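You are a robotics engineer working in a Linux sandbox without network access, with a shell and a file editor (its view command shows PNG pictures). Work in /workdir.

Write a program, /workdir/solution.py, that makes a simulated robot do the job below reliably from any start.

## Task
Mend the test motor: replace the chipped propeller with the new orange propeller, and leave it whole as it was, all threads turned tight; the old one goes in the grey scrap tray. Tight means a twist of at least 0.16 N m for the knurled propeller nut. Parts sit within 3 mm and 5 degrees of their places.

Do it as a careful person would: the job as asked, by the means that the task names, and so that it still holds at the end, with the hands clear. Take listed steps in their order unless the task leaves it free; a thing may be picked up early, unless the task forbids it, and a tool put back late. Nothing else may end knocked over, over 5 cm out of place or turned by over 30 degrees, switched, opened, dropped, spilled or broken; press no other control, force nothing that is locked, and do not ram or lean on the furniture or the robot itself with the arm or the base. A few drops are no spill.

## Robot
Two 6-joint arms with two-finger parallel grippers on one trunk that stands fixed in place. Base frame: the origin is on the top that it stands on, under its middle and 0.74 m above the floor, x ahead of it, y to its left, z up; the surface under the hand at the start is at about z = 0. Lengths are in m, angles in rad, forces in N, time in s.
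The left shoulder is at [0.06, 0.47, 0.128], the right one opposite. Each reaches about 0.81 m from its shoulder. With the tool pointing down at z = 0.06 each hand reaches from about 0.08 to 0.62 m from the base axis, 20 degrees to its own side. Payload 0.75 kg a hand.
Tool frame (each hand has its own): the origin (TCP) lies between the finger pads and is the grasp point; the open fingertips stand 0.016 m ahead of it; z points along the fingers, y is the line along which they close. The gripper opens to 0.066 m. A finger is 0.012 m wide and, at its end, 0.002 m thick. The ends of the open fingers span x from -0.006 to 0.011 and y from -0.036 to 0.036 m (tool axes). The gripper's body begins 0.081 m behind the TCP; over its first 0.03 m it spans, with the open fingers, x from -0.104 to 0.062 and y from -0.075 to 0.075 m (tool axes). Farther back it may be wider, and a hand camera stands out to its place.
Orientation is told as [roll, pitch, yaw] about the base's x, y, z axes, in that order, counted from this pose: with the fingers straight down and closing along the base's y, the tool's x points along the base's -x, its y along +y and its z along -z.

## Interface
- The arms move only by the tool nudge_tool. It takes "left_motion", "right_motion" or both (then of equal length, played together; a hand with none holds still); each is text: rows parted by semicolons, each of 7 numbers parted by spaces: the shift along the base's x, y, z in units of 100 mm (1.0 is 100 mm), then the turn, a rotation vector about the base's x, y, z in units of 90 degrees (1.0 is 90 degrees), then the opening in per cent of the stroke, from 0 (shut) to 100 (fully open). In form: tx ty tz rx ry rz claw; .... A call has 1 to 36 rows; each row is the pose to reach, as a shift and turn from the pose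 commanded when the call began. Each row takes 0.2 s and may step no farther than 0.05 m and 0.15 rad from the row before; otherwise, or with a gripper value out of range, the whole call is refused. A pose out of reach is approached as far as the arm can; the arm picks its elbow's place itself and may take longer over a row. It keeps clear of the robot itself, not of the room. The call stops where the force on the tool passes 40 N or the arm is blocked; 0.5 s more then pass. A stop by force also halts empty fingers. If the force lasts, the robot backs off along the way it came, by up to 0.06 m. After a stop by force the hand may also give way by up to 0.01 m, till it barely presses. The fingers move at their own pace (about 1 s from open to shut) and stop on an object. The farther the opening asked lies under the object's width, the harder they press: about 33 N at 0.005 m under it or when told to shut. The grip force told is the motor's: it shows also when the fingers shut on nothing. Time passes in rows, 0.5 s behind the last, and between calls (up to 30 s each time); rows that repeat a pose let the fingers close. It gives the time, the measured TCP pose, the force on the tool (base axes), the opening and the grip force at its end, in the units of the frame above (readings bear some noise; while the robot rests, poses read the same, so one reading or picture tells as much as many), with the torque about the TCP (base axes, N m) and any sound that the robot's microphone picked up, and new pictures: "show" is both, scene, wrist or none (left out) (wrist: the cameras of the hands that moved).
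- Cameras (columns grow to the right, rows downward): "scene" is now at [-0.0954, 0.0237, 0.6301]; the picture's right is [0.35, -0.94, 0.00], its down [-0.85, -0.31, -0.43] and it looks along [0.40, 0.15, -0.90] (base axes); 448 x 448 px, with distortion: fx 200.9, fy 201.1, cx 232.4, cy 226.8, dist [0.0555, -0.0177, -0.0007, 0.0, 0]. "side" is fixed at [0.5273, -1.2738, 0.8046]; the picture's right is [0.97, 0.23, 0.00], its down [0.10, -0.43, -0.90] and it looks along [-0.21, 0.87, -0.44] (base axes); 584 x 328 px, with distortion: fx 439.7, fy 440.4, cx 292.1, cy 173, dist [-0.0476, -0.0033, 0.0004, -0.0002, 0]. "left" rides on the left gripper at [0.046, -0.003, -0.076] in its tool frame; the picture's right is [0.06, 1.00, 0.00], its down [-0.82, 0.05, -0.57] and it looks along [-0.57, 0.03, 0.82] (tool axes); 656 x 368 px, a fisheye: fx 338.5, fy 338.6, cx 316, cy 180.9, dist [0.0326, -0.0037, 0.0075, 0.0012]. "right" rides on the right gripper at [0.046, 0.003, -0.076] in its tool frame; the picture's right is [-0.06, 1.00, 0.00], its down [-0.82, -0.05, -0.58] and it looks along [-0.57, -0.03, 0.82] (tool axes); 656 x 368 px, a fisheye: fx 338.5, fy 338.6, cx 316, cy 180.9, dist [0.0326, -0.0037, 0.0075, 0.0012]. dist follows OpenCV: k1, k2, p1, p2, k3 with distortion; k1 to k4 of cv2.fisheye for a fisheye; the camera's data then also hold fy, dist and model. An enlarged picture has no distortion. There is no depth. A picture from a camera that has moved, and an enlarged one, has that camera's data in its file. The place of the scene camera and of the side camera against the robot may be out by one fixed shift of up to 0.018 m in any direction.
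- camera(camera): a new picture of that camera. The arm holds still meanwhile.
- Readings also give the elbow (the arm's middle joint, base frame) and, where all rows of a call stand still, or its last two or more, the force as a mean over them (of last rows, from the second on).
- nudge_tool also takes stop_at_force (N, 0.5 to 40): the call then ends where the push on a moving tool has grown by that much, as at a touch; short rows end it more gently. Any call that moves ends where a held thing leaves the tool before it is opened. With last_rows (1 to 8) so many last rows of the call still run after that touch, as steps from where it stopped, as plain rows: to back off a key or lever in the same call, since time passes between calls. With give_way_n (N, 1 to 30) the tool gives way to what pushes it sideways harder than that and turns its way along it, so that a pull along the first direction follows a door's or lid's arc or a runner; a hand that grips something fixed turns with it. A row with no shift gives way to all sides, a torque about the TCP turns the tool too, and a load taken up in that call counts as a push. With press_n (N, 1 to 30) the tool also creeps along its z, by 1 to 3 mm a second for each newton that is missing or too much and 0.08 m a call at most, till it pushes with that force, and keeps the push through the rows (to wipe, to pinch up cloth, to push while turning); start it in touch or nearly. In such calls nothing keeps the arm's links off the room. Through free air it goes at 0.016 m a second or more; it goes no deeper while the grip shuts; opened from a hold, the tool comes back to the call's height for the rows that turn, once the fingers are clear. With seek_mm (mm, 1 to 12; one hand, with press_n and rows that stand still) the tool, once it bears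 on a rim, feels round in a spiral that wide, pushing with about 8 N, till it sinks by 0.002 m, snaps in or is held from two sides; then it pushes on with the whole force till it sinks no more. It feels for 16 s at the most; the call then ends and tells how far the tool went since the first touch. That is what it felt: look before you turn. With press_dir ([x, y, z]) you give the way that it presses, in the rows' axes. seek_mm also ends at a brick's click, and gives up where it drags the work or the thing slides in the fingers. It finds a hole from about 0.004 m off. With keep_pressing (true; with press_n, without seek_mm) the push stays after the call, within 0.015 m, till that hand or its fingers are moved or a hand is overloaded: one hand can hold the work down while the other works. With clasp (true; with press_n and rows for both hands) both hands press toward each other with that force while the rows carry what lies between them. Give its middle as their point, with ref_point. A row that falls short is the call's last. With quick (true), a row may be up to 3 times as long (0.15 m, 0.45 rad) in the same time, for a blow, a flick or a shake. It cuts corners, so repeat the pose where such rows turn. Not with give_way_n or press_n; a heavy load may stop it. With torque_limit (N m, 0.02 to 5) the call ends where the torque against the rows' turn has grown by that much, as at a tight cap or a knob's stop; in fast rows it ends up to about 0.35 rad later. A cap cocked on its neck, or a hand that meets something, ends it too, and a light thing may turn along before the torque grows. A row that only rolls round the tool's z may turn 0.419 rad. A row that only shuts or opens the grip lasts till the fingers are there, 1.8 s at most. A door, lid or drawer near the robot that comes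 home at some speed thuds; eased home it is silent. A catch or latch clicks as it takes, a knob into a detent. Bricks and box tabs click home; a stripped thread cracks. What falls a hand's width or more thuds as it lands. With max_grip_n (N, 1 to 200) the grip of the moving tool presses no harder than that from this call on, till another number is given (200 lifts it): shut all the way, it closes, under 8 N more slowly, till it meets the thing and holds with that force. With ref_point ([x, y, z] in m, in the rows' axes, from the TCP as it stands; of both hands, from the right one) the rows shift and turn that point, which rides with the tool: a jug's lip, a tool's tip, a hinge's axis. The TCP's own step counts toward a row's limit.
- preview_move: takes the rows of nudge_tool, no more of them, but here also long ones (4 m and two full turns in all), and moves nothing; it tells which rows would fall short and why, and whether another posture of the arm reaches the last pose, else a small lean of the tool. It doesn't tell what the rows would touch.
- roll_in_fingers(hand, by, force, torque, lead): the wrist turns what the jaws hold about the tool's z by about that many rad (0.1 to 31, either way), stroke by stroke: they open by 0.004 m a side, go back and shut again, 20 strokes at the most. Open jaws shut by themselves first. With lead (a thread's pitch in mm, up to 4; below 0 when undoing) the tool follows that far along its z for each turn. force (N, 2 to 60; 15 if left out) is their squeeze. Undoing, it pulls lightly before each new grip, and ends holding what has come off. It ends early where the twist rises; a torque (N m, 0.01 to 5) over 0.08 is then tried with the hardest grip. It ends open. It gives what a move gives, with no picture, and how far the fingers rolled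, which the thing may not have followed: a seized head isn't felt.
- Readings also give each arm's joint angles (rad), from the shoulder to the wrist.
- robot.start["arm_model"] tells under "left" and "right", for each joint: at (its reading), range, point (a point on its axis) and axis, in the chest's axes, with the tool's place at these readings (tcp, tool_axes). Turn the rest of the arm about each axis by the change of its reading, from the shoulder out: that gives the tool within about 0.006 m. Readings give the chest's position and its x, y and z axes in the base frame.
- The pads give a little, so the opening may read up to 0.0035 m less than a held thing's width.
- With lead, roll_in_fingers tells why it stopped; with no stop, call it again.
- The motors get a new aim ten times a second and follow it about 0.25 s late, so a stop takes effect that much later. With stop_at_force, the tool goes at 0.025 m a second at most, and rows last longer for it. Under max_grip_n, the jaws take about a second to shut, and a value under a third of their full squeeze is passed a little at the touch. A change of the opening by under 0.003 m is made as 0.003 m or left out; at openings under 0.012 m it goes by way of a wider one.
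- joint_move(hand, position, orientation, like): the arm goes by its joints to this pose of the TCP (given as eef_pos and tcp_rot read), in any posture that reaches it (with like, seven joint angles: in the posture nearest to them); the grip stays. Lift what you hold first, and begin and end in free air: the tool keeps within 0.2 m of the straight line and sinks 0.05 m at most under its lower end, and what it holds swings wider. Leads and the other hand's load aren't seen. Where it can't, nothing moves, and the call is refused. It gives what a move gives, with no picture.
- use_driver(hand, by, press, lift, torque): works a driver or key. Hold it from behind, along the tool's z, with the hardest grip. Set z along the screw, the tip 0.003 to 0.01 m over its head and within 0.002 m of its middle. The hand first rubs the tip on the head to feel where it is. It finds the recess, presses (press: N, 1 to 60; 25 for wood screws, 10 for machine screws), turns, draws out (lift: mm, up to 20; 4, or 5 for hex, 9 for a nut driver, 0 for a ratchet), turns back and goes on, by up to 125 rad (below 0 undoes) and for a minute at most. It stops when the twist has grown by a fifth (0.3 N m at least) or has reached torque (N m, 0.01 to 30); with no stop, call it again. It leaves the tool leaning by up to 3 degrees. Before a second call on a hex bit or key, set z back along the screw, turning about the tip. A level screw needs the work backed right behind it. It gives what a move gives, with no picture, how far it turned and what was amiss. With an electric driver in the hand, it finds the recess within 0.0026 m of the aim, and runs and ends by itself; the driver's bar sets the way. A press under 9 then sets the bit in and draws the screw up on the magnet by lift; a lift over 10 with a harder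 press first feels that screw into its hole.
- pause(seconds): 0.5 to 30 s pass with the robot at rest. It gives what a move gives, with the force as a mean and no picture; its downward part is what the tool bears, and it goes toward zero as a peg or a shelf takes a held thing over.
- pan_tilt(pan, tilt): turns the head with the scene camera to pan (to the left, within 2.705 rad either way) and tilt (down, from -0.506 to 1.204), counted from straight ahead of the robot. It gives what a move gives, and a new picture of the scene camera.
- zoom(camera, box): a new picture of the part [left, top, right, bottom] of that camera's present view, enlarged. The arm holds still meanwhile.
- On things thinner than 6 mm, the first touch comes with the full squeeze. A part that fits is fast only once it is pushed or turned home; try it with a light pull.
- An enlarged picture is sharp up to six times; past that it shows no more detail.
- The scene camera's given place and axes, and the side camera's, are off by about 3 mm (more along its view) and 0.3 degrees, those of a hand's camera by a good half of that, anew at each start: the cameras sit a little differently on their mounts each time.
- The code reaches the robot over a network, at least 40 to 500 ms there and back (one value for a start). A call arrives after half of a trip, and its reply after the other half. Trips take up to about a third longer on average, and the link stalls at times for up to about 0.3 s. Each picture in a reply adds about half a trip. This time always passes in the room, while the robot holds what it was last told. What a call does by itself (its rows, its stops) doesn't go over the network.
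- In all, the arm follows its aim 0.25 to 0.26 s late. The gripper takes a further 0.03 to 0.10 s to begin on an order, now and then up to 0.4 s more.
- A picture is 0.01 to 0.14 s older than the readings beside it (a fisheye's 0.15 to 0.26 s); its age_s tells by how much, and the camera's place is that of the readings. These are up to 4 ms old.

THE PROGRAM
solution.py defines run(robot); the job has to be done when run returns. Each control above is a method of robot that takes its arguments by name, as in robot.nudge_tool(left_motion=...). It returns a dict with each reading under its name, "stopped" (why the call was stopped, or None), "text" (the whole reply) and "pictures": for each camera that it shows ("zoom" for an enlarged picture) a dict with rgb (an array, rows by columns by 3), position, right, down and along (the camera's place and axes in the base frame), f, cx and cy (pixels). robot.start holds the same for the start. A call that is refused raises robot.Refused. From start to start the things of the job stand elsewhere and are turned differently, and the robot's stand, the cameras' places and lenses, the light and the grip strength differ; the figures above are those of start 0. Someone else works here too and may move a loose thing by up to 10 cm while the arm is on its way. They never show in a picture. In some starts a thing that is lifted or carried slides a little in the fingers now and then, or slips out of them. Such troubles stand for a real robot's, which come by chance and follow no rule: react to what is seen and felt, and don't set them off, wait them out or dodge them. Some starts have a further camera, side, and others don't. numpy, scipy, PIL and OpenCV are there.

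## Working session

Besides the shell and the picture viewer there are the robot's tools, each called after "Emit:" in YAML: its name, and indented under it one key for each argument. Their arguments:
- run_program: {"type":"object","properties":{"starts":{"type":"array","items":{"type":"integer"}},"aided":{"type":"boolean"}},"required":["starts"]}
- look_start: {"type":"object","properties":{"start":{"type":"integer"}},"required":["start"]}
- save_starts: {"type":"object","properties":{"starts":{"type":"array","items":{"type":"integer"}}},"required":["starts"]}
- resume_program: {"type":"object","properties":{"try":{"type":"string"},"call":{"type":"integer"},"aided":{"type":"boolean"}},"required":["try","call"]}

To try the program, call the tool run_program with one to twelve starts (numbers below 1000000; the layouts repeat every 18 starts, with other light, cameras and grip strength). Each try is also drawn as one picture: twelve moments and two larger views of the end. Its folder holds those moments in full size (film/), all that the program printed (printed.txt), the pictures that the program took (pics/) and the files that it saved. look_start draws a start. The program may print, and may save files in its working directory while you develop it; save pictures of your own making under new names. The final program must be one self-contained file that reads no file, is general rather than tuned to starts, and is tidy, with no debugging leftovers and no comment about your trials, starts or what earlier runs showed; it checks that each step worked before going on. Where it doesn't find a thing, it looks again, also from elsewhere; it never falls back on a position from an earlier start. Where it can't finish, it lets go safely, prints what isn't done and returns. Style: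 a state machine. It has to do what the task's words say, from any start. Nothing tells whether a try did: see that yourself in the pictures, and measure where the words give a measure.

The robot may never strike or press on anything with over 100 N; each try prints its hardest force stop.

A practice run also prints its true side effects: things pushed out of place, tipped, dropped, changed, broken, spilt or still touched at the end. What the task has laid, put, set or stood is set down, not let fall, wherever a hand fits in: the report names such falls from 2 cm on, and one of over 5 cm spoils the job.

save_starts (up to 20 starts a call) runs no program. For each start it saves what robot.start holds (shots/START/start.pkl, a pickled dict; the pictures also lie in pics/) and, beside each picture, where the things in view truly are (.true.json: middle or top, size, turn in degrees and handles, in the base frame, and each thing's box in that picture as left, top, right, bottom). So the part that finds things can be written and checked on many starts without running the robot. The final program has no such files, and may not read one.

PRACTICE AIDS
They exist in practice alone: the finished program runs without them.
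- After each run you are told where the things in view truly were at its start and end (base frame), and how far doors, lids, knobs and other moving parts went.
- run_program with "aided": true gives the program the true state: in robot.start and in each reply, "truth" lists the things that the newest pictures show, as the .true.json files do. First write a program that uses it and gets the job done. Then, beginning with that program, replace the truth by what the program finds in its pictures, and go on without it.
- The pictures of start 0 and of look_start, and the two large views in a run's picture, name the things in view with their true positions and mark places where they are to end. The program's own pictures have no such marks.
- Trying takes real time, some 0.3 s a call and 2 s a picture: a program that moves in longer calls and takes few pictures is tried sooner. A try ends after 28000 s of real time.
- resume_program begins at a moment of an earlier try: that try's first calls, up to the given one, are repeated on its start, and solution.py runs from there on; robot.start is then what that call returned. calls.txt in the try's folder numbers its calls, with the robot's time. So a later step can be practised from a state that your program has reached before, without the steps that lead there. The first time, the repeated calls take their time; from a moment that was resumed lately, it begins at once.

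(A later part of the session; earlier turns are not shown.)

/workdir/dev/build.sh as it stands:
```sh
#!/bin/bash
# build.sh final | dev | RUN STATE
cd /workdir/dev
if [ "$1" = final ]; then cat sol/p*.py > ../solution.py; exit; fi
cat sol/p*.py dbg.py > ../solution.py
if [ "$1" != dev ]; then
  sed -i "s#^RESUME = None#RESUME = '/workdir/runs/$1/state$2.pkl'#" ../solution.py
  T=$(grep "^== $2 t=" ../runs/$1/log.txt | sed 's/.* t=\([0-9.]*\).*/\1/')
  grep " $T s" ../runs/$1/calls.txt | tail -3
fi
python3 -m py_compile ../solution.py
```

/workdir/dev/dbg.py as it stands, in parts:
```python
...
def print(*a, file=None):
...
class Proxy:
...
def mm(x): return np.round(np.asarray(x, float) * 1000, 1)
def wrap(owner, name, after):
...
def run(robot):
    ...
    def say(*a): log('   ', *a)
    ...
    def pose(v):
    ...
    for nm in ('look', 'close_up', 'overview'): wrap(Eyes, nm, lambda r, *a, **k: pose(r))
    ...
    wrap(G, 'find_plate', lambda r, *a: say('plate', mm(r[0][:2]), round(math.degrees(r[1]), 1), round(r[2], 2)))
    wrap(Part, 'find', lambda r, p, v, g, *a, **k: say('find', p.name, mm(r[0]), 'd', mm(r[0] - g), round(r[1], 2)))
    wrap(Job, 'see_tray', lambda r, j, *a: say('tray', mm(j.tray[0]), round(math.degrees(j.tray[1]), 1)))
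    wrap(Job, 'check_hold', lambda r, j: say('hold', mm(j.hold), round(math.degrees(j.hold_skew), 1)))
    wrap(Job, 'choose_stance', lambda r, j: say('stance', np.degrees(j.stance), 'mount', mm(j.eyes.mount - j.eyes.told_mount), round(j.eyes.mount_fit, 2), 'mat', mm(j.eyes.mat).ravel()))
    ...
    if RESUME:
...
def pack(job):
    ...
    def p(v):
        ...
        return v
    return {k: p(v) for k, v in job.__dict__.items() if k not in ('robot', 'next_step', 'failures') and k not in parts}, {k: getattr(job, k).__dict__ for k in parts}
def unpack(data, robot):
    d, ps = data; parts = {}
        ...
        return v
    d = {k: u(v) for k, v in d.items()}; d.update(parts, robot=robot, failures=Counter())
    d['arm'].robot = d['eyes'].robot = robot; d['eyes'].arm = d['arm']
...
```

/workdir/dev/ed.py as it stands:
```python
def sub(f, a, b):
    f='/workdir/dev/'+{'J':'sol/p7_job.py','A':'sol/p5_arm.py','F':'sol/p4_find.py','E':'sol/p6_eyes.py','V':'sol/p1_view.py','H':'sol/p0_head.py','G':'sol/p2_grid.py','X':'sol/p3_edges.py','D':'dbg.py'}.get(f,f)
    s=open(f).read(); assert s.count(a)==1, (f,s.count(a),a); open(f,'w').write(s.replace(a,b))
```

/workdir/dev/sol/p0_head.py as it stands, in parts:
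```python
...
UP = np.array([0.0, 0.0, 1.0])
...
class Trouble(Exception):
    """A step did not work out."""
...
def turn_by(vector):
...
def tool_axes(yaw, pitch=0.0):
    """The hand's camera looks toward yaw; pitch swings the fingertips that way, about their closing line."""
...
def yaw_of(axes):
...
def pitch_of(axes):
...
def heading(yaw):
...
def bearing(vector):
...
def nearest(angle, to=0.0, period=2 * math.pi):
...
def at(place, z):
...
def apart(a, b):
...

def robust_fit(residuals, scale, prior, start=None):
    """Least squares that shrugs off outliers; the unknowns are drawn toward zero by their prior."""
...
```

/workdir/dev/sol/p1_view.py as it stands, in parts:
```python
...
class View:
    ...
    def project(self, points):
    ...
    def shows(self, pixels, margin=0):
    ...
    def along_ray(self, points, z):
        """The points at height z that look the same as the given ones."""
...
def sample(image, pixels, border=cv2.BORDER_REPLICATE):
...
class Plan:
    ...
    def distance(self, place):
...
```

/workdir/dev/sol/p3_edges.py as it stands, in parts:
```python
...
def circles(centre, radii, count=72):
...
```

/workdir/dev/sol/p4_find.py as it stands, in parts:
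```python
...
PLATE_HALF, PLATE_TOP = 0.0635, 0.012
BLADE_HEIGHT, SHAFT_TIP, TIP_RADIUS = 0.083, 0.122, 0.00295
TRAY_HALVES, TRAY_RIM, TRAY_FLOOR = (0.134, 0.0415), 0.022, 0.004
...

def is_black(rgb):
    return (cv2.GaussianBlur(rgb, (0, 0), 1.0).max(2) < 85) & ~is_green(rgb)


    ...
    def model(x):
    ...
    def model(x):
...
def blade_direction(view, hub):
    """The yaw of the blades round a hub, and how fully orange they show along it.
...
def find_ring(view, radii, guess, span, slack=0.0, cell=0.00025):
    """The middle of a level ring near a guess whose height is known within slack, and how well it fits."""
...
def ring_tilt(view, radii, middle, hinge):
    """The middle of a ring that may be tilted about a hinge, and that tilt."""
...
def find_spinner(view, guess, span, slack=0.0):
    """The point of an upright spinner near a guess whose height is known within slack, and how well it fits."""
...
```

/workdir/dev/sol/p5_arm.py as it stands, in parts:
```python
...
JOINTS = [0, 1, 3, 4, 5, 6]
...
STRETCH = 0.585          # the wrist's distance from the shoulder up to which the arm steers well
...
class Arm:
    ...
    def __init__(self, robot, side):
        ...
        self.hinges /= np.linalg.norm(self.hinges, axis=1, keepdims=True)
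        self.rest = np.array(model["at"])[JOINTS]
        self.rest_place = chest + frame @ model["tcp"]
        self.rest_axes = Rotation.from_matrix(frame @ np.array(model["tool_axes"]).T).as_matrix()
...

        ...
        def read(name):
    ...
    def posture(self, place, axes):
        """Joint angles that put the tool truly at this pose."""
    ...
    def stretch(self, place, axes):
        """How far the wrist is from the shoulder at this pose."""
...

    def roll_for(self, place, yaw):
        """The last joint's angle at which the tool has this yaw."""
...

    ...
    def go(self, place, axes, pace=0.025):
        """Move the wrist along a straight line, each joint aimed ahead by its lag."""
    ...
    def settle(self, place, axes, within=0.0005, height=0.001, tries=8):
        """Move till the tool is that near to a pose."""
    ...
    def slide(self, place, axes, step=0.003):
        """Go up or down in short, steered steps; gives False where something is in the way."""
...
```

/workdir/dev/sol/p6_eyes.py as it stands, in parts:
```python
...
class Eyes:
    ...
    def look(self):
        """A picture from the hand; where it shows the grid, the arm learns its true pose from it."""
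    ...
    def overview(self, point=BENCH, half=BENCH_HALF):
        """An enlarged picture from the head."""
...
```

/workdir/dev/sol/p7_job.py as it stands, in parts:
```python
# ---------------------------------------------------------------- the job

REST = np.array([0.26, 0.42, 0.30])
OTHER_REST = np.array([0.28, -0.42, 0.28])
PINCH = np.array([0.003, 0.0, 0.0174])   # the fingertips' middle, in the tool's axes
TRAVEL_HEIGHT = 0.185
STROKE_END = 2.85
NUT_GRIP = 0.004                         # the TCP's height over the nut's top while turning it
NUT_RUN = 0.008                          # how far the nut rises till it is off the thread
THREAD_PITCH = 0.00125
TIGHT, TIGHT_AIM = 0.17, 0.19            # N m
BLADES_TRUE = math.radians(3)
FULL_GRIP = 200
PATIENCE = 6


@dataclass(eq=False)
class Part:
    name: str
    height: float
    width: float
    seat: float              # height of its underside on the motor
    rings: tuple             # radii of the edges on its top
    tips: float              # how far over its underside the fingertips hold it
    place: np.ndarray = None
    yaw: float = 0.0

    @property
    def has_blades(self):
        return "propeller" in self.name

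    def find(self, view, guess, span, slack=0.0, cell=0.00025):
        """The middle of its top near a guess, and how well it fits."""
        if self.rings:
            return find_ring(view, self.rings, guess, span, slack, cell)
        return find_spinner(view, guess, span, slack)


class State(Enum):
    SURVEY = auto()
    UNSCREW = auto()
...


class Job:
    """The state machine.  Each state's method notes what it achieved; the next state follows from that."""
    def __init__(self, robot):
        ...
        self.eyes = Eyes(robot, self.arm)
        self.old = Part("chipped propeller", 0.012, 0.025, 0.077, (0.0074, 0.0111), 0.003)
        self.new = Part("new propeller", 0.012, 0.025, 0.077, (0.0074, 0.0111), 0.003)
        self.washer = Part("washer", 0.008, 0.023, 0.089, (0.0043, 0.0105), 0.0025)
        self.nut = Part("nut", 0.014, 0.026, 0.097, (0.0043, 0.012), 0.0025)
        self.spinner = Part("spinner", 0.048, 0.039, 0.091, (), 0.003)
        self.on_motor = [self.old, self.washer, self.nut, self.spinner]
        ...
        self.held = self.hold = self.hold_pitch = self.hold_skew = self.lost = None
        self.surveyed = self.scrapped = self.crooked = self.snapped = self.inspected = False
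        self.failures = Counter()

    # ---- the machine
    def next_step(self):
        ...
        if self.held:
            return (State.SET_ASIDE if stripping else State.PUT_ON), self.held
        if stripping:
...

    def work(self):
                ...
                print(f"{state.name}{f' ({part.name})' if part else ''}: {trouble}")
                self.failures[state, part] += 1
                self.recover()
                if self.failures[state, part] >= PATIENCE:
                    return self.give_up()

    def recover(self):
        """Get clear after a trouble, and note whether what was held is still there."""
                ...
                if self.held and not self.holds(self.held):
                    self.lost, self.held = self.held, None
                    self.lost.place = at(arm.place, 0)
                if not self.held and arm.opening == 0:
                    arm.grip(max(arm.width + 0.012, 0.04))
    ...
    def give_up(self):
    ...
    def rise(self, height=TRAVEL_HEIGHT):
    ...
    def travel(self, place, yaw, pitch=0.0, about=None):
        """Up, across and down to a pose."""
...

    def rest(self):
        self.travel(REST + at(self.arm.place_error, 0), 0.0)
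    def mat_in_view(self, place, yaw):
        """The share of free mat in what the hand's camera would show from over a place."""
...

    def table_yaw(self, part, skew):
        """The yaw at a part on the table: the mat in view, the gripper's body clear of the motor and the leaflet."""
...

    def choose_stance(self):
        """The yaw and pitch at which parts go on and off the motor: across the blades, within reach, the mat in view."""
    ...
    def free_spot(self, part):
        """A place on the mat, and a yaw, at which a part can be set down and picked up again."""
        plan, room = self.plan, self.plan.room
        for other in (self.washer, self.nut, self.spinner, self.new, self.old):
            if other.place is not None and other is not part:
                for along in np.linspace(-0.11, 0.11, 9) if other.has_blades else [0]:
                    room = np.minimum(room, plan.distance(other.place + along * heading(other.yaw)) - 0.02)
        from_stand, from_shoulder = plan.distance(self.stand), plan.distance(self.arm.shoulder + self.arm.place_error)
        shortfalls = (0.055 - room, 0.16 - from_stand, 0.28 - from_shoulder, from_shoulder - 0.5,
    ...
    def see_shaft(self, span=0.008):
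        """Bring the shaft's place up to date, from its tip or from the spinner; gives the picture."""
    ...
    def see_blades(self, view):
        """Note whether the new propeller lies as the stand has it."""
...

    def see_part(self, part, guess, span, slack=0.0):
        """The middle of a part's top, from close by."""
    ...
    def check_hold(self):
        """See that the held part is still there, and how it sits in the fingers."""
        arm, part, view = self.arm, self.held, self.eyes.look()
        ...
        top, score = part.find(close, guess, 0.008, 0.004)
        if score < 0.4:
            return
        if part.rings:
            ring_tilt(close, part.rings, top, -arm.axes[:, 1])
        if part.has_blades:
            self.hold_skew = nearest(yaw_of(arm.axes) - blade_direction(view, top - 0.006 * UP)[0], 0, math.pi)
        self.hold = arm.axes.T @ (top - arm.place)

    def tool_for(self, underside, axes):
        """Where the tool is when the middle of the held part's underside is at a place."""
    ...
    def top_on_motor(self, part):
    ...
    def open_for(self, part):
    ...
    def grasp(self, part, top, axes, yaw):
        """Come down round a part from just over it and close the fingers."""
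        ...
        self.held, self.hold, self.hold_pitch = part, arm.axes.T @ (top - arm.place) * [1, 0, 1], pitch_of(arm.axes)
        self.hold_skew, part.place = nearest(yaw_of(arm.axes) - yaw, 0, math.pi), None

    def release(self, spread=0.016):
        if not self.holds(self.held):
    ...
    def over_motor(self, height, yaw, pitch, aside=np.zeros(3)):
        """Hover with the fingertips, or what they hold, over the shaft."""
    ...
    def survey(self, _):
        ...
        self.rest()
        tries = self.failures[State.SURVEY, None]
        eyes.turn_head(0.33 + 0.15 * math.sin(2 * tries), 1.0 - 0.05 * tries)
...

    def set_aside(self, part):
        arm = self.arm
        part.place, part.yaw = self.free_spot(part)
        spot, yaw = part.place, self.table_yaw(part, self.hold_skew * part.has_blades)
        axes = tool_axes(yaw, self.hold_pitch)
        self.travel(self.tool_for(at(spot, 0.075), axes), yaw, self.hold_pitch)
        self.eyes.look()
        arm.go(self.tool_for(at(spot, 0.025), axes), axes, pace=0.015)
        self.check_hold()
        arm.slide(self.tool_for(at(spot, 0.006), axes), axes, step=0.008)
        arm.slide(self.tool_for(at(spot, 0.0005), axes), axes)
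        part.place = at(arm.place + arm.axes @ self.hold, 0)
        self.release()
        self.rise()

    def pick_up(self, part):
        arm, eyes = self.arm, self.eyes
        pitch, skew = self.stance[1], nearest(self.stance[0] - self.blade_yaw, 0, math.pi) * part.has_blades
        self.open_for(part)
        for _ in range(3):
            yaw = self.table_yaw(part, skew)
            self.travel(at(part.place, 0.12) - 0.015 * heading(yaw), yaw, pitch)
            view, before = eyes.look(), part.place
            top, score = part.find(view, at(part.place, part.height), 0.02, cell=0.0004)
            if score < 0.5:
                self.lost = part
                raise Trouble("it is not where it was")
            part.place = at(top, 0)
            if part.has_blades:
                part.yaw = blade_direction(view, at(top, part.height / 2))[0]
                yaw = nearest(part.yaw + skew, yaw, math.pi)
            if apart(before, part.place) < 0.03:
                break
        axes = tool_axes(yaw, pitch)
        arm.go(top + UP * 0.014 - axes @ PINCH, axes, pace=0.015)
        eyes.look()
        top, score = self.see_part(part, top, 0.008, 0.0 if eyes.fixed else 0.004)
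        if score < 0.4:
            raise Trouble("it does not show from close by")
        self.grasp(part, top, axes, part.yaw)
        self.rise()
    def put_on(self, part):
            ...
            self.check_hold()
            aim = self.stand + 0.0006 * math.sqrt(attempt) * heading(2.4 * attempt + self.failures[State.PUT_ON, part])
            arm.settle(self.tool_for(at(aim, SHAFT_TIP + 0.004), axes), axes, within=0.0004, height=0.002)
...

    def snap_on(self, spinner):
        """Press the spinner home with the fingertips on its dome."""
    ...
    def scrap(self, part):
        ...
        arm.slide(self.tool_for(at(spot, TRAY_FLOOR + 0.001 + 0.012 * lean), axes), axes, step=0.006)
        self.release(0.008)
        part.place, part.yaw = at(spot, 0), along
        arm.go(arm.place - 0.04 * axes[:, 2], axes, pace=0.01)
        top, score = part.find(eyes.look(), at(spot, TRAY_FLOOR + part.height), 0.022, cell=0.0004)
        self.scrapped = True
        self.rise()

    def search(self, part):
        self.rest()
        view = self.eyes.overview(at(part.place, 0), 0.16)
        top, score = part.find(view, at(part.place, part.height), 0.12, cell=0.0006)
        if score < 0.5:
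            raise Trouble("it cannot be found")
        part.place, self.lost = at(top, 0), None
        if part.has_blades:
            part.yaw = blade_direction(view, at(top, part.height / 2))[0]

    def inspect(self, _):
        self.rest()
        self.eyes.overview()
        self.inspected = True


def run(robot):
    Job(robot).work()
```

```bash
cd /workdir/dev; cp -r sol sol_bak1; python3 - <<'EOF'
from ed import sub
# --- arm
sub('A', '''        self.rest = np.array(model["at"])[JOINTS]
''', '''        self.rest, self.ranges = np.array(model["at"])[JOINTS], np.array(model["range"])[JOINTS].T
''')
sub('A', '''    def roll_for(self, place, yaw):''', '''    def can_take(self, place, axes):
        """Whether a pose lies well within the arm's reach and the ranges of its joints."""
        if self.stretch(place, axes) > STRETCH:
            return False
        joints = self.posture(place, axes)
        return bool(np.all((joints > self.ranges[0] + 0.12) & (joints < self.ranges[1] - 0.12)))

    def roll_for(self, place, yaw):''')
# --- find
sub('F', '''def is_black(rgb):''', '''def tint_round(view, bore):
    """Green over red and blue over green on the face round a bore."""
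    r, g, b = np.median(sample(view.rgb, view.project(circles(bore, (0.0055, 0.0065))[0])[None])[0], 0) + 4.0
    return np.array([g / r, b / g])


def is_black(rgb):''')
sub('H', '''def robust_fit(''', '''def box_gap(points, place, yaw, box):
    """How far the nearest point is from a level box (half length, half width, bottom, top); below zero inside."""
    half_length, half_width, bottom, top = box
    local = (points - at(place, place[2] + (bottom + top) / 2)) @ turn_by(yaw * UP)
    beyond = np.abs(local) - [half_length, half_width, (top - bottom) / 2]
    return float(np.min(np.linalg.norm(np.maximum(beyond, 0), axis=1) + np.minimum(beyond.max(1), 0)))


def robust_fit(''')
s=open('sol/p7_job.py').read()
head, rest = s.split('class State(Enum):')
head='''# ---------------------------------------------------------------- the job

REST = np.array([0.26, 0.42, 0.30])
OTHER_REST = np.array([0.28, -0.42, 0.28])
PINCH = np.array([0.003, 0.0, 0.0174])   # the fingertips' middle, in the tool's axes
TRAVEL_HEIGHT, HOVER_HEIGHT = 0.185, 0.15
STROKE_END = 2.85
NUT_GRIP = 0.004                         # the TCP's height over the nut's top while turning it
NUT_RUN = 0.008                          # how far the nut rises till it is off the thread
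THREAD_PITCH = 0.00125
TIGHT, TIGHT_AIM = 0.17, 0.19            # N m
BLADES_TRUE = math.radians(3)
FULL_GRIP = 200
PATIENCE = 10                            # how often one step is begun at the most

ORANGE, BRASS, STEEL = ((0, 0), (0.7, 9)), ((0.55, 0), (9, 0.58)), ((0.78, 0.6), (9, 9))   # least and most tint
MOTOR_BOXES = ((PLATE_HALF, PLATE_HALF, 0, PLATE_TOP), (0.035, 0.035, 0, 0.08), (0.015, 0.075, 0, 0.065),
               (0.116, 0.013, 0.076, 0.09), (0.014, 0.014, 0, SHAFT_TIP))


def hand_points(gap):
    """Points on the fingers and on the gripper's body, in the tool's axes."""
    fingers = [PINCH + [i * (0.005 + 0.2 * back), j * (gap / 2 + k * min(0.002 + 0.5 * back, 0.042)), -back]
               for back in np.arange(0, 0.1, 0.01) for i in (-1, 0, 1) for j in (-1, 1) for k in (0, 0.5, 1)]
    body = [[x, y, z] for x in np.linspace(-0.104, 0.07, 9) for y in np.linspace(-0.075, 0.075, 8) for z in (-0.08, -0.11)]
    return np.array(fingers), np.array(body)


@dataclass(eq=False)
class Part:
    name: str
    height: float
    width: float
    seat: float              # height of its underside on the motor
    rings: tuple             # radii of the edges on its top
    tint: tuple
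    tips: float              # how far over its underside the fingertips hold it
    place: np.ndarray = None  # the middle of its underside, while it lies about
    yaw: float = 0.0

    @property
    def has_blades(self):
        return "propeller" in self.name

    @property
    def box(self):
        return 0.116 if self.has_blades else self.width / 2, self.width / 2, 0, self.height

    def find(self, view, guess, span, slack=0.0, cell=0.00025):
        """The middle of its top near a guess, and how well it fits."""
        if not self.rings:
            return find_spinner(view, guess, span, slack)
        top, score = find_ring(view, self.rings, guess, span, slack, cell)
        tint = tint_round(view, top)
        return top, score * bool(np.all((tint > self.tint[0]) & (tint < self.tint[1])))


'''
open('sol/p7_job.py','w').write(head+'class State(Enum):'+rest)
sub('J', '''0.077, (0.0074, 0.0111), 0.003)
        self.new = Part("new propeller", 0.012, 0.025, 0.077, (0.0074, 0.0111), 0.003)
        self.washer = Part("washer", 0.008, 0.023, 0.089, (0.0043, 0.0105), 0.0025)
        self.nut = Part("nut", 0.014, 0.026, 0.097, (0.0043, 0.012), 0.0025)
        self.spinner = Part("spinner", 0.048, 0.039, 0.091, (), 0.003)''', '''0.077, (0.0074, 0.0111), ORANGE, 0.003)
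        self.new = Part("new propeller", 0.012, 0.025, 0.077, (0.0074, 0.0111), ORANGE, 0.003)
        self.washer = Part("washer", 0.008, 0.023, 0.089, (0.0043, 0.0105), STEEL, 0.0025)
        self.nut = Part("nut", 0.014, 0.026, 0.097, (0.0043, 0.012), BRASS, 0.0025)
        self.spinner = Part("spinner", 0.048, 0.039, 0.091, (), (), 0.003)''')
sub('J', '''        self.surveyed = self.scrapped = self.crooked = self.snapped = self.inspected = False
        self.failures = Counter()
''', '''        self.surveyed = self.awkward = self.scrapped = self.crooked = self.snapped = self.inspected = False
        self.visits = Counter()
''')
sub('J', "(State.SET_ASIDE if stripping else State.PUT_ON)", "(State.SET_ASIDE if stripping or self.awkward else State.PUT_ON)")
sub('J', '''                return
            try:
                getattr''', '''                return
            self.visits[state, part] += 1
            if self.visits[state, part] > PATIENCE:
                return self.give_up()
            try:
                getattr''')
sub('J', '''                self.failures[state, part] += 1
                self.recover()
                if self.failures[state, part] >= PATIENCE:
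                    return self.give_up()
''', '''                self.recover()
''')
sub('J', '''                    self.lost, self.held = self.held, None
                    self.lost.place = at(arm.place, 0)
''', '''                    self.lost, self.held = self.held, None
                    self.lost.place = at(arm.place + arm.axes @ self.hold, 0)
''')
sub('J', "tries = self.failures[State.SURVEY, None]", "tries = (self.visits[State.SURVEY, None] - 1) % 4")
sub('J', "self.failures[State.PUT_ON, part]", "self.visits[State.PUT_ON, part]")
s=open('sol/p7_job.py').read()
a=s.index('    def table_yaw(self'); b=s.index('    def choose_stance')
s=s[:a]+'''    def lying_about(self, but):
        return [part for part in (self.old, *self.wanted) if part.place is not None and part is not but]

    def clearance(self, part, place, axes):
        """The least gap between the open hand, on its way to a pose at a part, and everything else."""
        fingers, body = (np.vstack([place + (points - back * UP) @ axes.T for back in (0, 0.025, 0.05, 0.08)])
                         for points in hand_points(part.width + 0.022))
        hand = np.vstack([fingers, body])
        leaflet = self.eyes.mat[1, 0] - 0.035 + 0.6 * hand[:, 2] - hand[:, 0]
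        return min(body[:, 2].min(), leaflet.min(),
                   *(box_gap(hand, self.stand, self.blade_yaw, box) for box in MOTOR_BOXES[self.on_plate(part.place):]),
                   *(box_gap(hand, other.place, other.yaw, other.box) for other in self.lying_about(part)))

    def approach(self, part, skew, pitch, leans=(0.0,)):
        """The yaw and pitch at a part on the table: within reach, the hand clear of everything, the mat in view."""
        ways = []
        for yaw in part.yaw + skew + np.arange(0, 2 * math.pi, math.pi if part.has_blades else 0.2):
            for lean in leans:
                axes = tool_axes(yaw, pitch + lean)
                place = part.place + part.tips * UP - axes @ PINCH
                gap = self.clearance(part, place, axes)
                merit = self.mat_in_view(part.place, yaw) + 150 * min(gap - 0.006, 0) + 20 * min(gap - 0.02, 0)
                ways.append((merit - 0.5 * (lean != 0) - abs(lean), gap, yaw, pitch + lean, place, axes))
        for _, gap, yaw, pitch, place, axes in sorted(ways, key=lambda way: -way[0]):
            if gap > -0.005 and self.arm.can_take(place, axes):
                return yaw, pitch
        raise Trouble("the hand cannot get at that place")

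'''+s[b:]
open('sol/p7_job.py','w').write(s)
sub('J', '''        for other in (self.washer, self.nut, self.spinner, self.new, self.old):
            if other.place is not None and other is not part:
                for along in np.linspace(-0.11, 0.11, 9) if other.has_blades else [0]:
                    room = np.minimum(room, plan.distance(other.place + along * heading(other.yaw)) - 0.02)
''', '''        for other in self.lying_about(part):
            for along in np.linspace(-0.11, 0.11, 9) if other.has_blades else [0]:
                room = np.minimum(room, plan.distance(other.place + along * heading(other.yaw)) - 0.02)
''')
sub('J', '''    def see_part(self, part, guess''', '''    def on_plate(self, place):
        return box_gap(at(place, 0.001)[None], self.stand, self.blade_yaw, MOTOR_BOXES[0]) < 0

    def in_tray(self, place):
        return self.tray is not None and box_gap(at(place, 0)[None], *self.tray, (*TRAY_HALVES, -1, 1)) < 0

    def on_floor(self, place):
        """A place brought down onto the table, the stand's plate or the tray's floor."""
        return at(place, PLATE_TOP if self.on_plate(place) else TRAY_FLOOR * self.in_tray(place))

    def sight(self, part):
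        """Hover over a part that lies about and note how it lies; gives the way to it, if it shows."""
        skew = nearest(self.stance[0] - self.blade_yaw, 0, math.pi) * part.has_blades
        self.open_for(part)
        yaw, pitch = self.approach(part, skew, self.stance[1], LEANS)
        along = tool_axes(yaw, pitch)[:, 2]
        self.travel(part.place + along * (HOVER_HEIGHT - part.place[2]) / along[2] - 0.015 * heading(yaw), yaw, pitch)
        view = self.eyes.look()
        top, score = part.find(view, part.place + part.height * UP, 0.025, cell=0.0004)
        if score < 0.72:
            return None
        top = view.along_ray(top, self.on_floor(top)[2] + part.height)
        part.place = top - part.height * UP
        if part.has_blades:
            part.yaw = blade_direction(view, top - part.height / 2 * UP)[0]
        way = self.approach(part, skew, self.stance[1], LEANS)
        if abs(nearest(way[0] - yaw)) > 0.25 or way[1] != pitch:
            along = tool_axes(*way)[:, 2]
            self.travel(part.place + along * (HOVER_HEIGHT - part.place[2]) / along[2], *way)
        return way

    def mount(self, part):
        """Look whether a part lies on the shaft, on top of the others; if so, note it."""
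        if part is self.nut:
            self.nut_state, self.nut_rise = "free", NUT_RUN
        self.open_for(part)
        self.over_motor(0.165, *self.stance)
        view = self.eyes.look()
        fits = [self.see_part(each, self.top_on_motor(each), 0.006, 0.002)[1] for each in [part] + self.on_motor[-1:]]
        if fits[0] < max([0.35] + fits[1:]):
            return False
        self.on_motor.append(part)
        part.place = self.lost = None
        if self.new in self.on_motor:
            self.see_blades(view)
        return True

    def see_part(self, part, guess''')
sub('J', '''        if score < 0.4:
            return
        if part.rings:
            ring_tilt(close, part.rings, top, -arm.axes[:, 1])
        if part.has_blades:
            self.hold_skew = nearest(yaw_of(arm.axes) - blade_direction(view, top - 0.006 * UP)[0], 0, math.pi)
        self.hold = arm.axes.T @ (top - arm.place)
''', '''        if score < 0.45:
            return False
        if part.has_blades:
            self.hold_skew = nearest(yaw_of(arm.axes) - blade_direction(view, top - 0.006 * UP)[0], 0, math.pi)
        self.hold = arm.axes.T @ (top - arm.place)
        return not part.rings or abs(ring_tilt(close, part.rings, top, -arm.axes[:, 1])[1]) < 0.075
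''')
sub('J', '''"""See that the held part is still there, and how it sits in the fingers."""''', '''"""Note how the held part sits in the fingers; gives whether it sits well."""''')
sub('J', '''        self.hold_skew, part.place = nearest(yaw_of(arm.axes) - yaw, 0, math.pi), None
''', '''        self.hold_skew, part.place = nearest(yaw_of(arm.axes) - yaw, 0, math.pi), None
        self.awkward = abs(self.hold_pitch - self.stance[1]) > 0.1
''')
s=open('sol/p7_job.py').read()
a=s.index('    def set_aside(self'); b=s.index('    def snap_on')
s=s[:a]+'''    def set_aside(self, part):
        arm = self.arm
        part.place, part.yaw = self.free_spot(part)
        spot = part.place
        try:
            yaw, pitch = self.approach(part, self.hold_skew * part.has_blades, self.hold_pitch)
            axes = tool_axes(yaw, pitch)
            self.travel(self.tool_for(at(spot, 0.075), axes), yaw, pitch)
            self.eyes.look()
            arm.go(self.tool_for(at(spot, 0.025), axes), axes, pace=0.015)
            self.check_hold()
            arm.slide(self.tool_for(at(spot, 0.006), axes), axes, step=0.008)
            arm.slide(self.tool_for(at(spot, 0.0005), axes), axes)
            if arm.place[2] > self.tool_for(at(spot, 0.0065), axes)[2]:
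                raise Trouble("something is in the way")
        except Trouble:
            self.plan.room = np.minimum(self.plan.room, self.plan.distance(spot) + 0.015)
            raise
        part.place = at(arm.place + arm.axes @ self.hold, 0)
        self.release()
        self.rise()

    def pick_up(self, part):
        arm, way = self.arm, self.sight(part)
        if way:
            axes, top = tool_axes(*way), part.place + part.height * UP
            arm.go(top + UP * 0.014 - axes @ PINCH, axes, pace=0.015)
            self.eyes.look()
            top, score = self.see_part(part, top, 0.008, 0.0 if self.eyes.fixed else 0.004)
            if score > 0.65:
                self.grasp(part, top, axes, part.yaw)
                return self.back_away()
            self.back_away()
        self.lost = part
        raise Trouble("it is not where it was")

    def put_on(self, part):
        arm, (yaw, pitch) = self.arm, self.stance
        aside = heading(nearest(yaw + math.pi / 2, bearing(arm.shoulder - self.stand), math.pi))
        self.over_motor(TRAVEL_HEIGHT, yaw, self.hold_pitch, 0.015 * heading(yaw) + 0.045 * aside)
        self.check_hold()
        self.see_shaft()
        if not any(self.thread(part, attempt) for attempt in range(3)):
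            self.awkward = True
            raise Trouble("it does not go onto the shaft")
        self.release()
        part.place, self.lost = self.stand, part
        if not self.mount(part):
            raise Trouble("it does not show on the shaft")

    def thread(self, part, attempt):
        """Lower the held part over the shaft to its seat; gives whether it got there, else draws it off again."""
        arm, yaw = self.arm, self.stance[0]
        seat = part.seat + (NUT_RUN if part is self.nut else 0.001 if part is self.spinner else 0)
        self.over_motor(self.tool_for(UP * (SHAFT_TIP + 0.01), arm.axes)[2], yaw, self.hold_pitch)
        if not self.check_hold():
            return False
        if part.has_blades:
            yaw = nearest(self.blade_yaw + self.hold_skew, yaw, math.pi)
        axes = tool_axes(yaw, self.hold_pitch)
        aim = self.stand + 0.0006 * math.sqrt(attempt) * heading(2.4 * attempt + self.visits[State.PUT_ON, part])
        arm.settle(self.tool_for(at(aim, SHAFT_TIP + 0.004), axes), axes, within=0.0004, height=0.002)
        if arm.slide(self.tool_for(at(aim, SHAFT_TIP - 0.005), axes), axes, step=0.0025):
            arm.slide(self.tool_for(at(aim, seat), axes), axes, step=0.004)
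        if arm.place[2] < self.tool_for(at(aim, seat + 0.004), axes)[2]:
            return True
        arm.slide(self.tool_for(at(aim, SHAFT_TIP + 0.008), axes), axes, step=0.006)
        return False

'''+s[b:]
a=s.index('        self.release(0.008)')
s=s[:a]+'''        self.release(0.008)
        part.place, part.yaw, self.lost = self.on_floor(spot), along, part
        arm.go(arm.place - 0.04 * axes[:, 2], axes, pace=0.01)
        top, score = part.find(eyes.look(), part.place + part.height * UP, 0.022, cell=0.0004)
        self.rise()
        if score < 0.6 or not self.in_tray(top):
            raise Trouble("it does not show in the tray")
        part.place, self.lost, self.scrapped = self.on_floor(top), None, True

    def lookouts(self, near):
        """Pictures from ever farther afield, each with the place that it is of."""
        self.rest()
        yield self.eyes.overview(near, 0.15), near
        for turn in (-2.1, 0.0, 2.1):
            yaw = bearing(near - self.arm.shoulder) + turn
            self.travel(at([min(near[0], self.eyes.mat[1, 0] - 0.05), near[1]], 0.22) - 0.04 * heading(yaw), yaw)
            yield self.eyes.look(), near
        for turn in np.arange(6) * math.pi / 3:
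            self.rest()
            yield self.eyes.overview(near + 0.22 * heading(turn), 0.15), near + 0.22 * heading(turn)

    def likely_places(self, part, view, middle):
        """Where a picture seems to show a part, the likeliest first."""
        found = []
        for step in np.mgrid[-3:4, -3:4].reshape(2, -1).T:
            guess = self.on_floor(middle + at(0.04 * step, 0)) + part.height * UP
            if view.shows(view.project(guess)):
                top, score = part.find(view, guess, 0.03, cell=0.0006)
                if score > 0.55 and all(apart(top, other.place) > 0.02 for other in self.lying_about(part)):
                    found.append((score, *self.on_floor(top)))
        return [np.array(entry[1:]) for entry in sorted(found, reverse=True)]

    def search(self, part):
        near, tried = part.place, []
        on_top = part.seat == sum((each.height for each in self.on_motor), 0.077) or part is self.spinner
        if apart(near, self.stand) < 0.04 and self.mount(part):
            return
        for view, middle in self.lookouts(near):
            for place in self.likely_places(part, view, middle)[:4]:
                if all(apart(place, other) > 0.015 for other in tried) and apart(place, self.stand) > 0.03:
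                    tried.append(place)
                    if self.confirm(part, place):
                        self.lost, self.scrapped = None, self.in_tray(part.place) if part is self.old else self.scrapped
                        return
        part.place = near
        raise Trouble("it cannot be found")

    def confirm(self, part, place):
        part.place = place
        try:
            return self.sight(part) is not None
        except Trouble as trouble:
            print(f"While looking for the {part.name}: {trouble}")
            return False

    def inspect(self, _):
        self.over_motor(0.17, *self.stance)
        self.see_blades(self.see_shaft())
        self.rest()
        old = self.old
        top, score = old.find(self.eyes.overview(old.place, 0.14), old.place + old.height * UP, 0.03, cell=0.0006)
        if (score < 0.55 or not self.in_tray(top)) and self.visits[State.INSPECT, None] == 1:
            self.lost = old
            raise Trouble("the chipped propeller does not show in the tray")
        self.inspected = True


def run(robot):
    Job(robot).work()
'''
s=s.replace('''        on_top = part.seat == sum((each.height for each in self.on_motor), 0.077) or part is self.spinner
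''','')
open('sol/p7_job.py','w').write(s)
sub('J', '''    def rest(self):''', '''    def back_away(self):
        """Draw the hand back along its fingers, and up."""
        arm = self.arm
        place = arm.place - 0.1 * arm.axes[:, 2]
        if abs(pitch_of(arm.axes)) > 0.25 and arm.can_take(place, arm.axes):
            arm.go(place, arm.axes, pace=0.015)
        self.rise()

    def rest(self):''')
sub('J', '''FULL_GRIP = 200
''', '''FULL_GRIP = 200
LEANS = (0.0, -0.2, 0.2, -0.4, 0.4, -0.6, 0.6)
''')
sub('D', "failures=Counter()", "visits=Counter()")
sub('D', "'failures')", "'visits')")
sub('D', "    wrap(Job, 'see_tray'", "    wrap(Job, 'approach', lambda r, j, p, *a: say('approach', mm(p.place), np.degrees(r)))\n    wrap(Job, 'likely_places', lambda r, *a: say('likely', [mm(x) for x in r]))\n    wrap(Job, 'see_tray'")
sub('D', "lambda r, p, v, g, *a, **k: say('find'", "lambda r, p, v, g, *a, **k: (k.get('cell') != 0.0006 or r[1] > 0.5) and say('find'")
sub('D', "say('hold', mm(j.hold)", "say('hold', r, mm(j.hold)")
EOF
./build.sh dev; grep -n "table_yaw\|failures" sol/*.py
```

```text
(no output)
```

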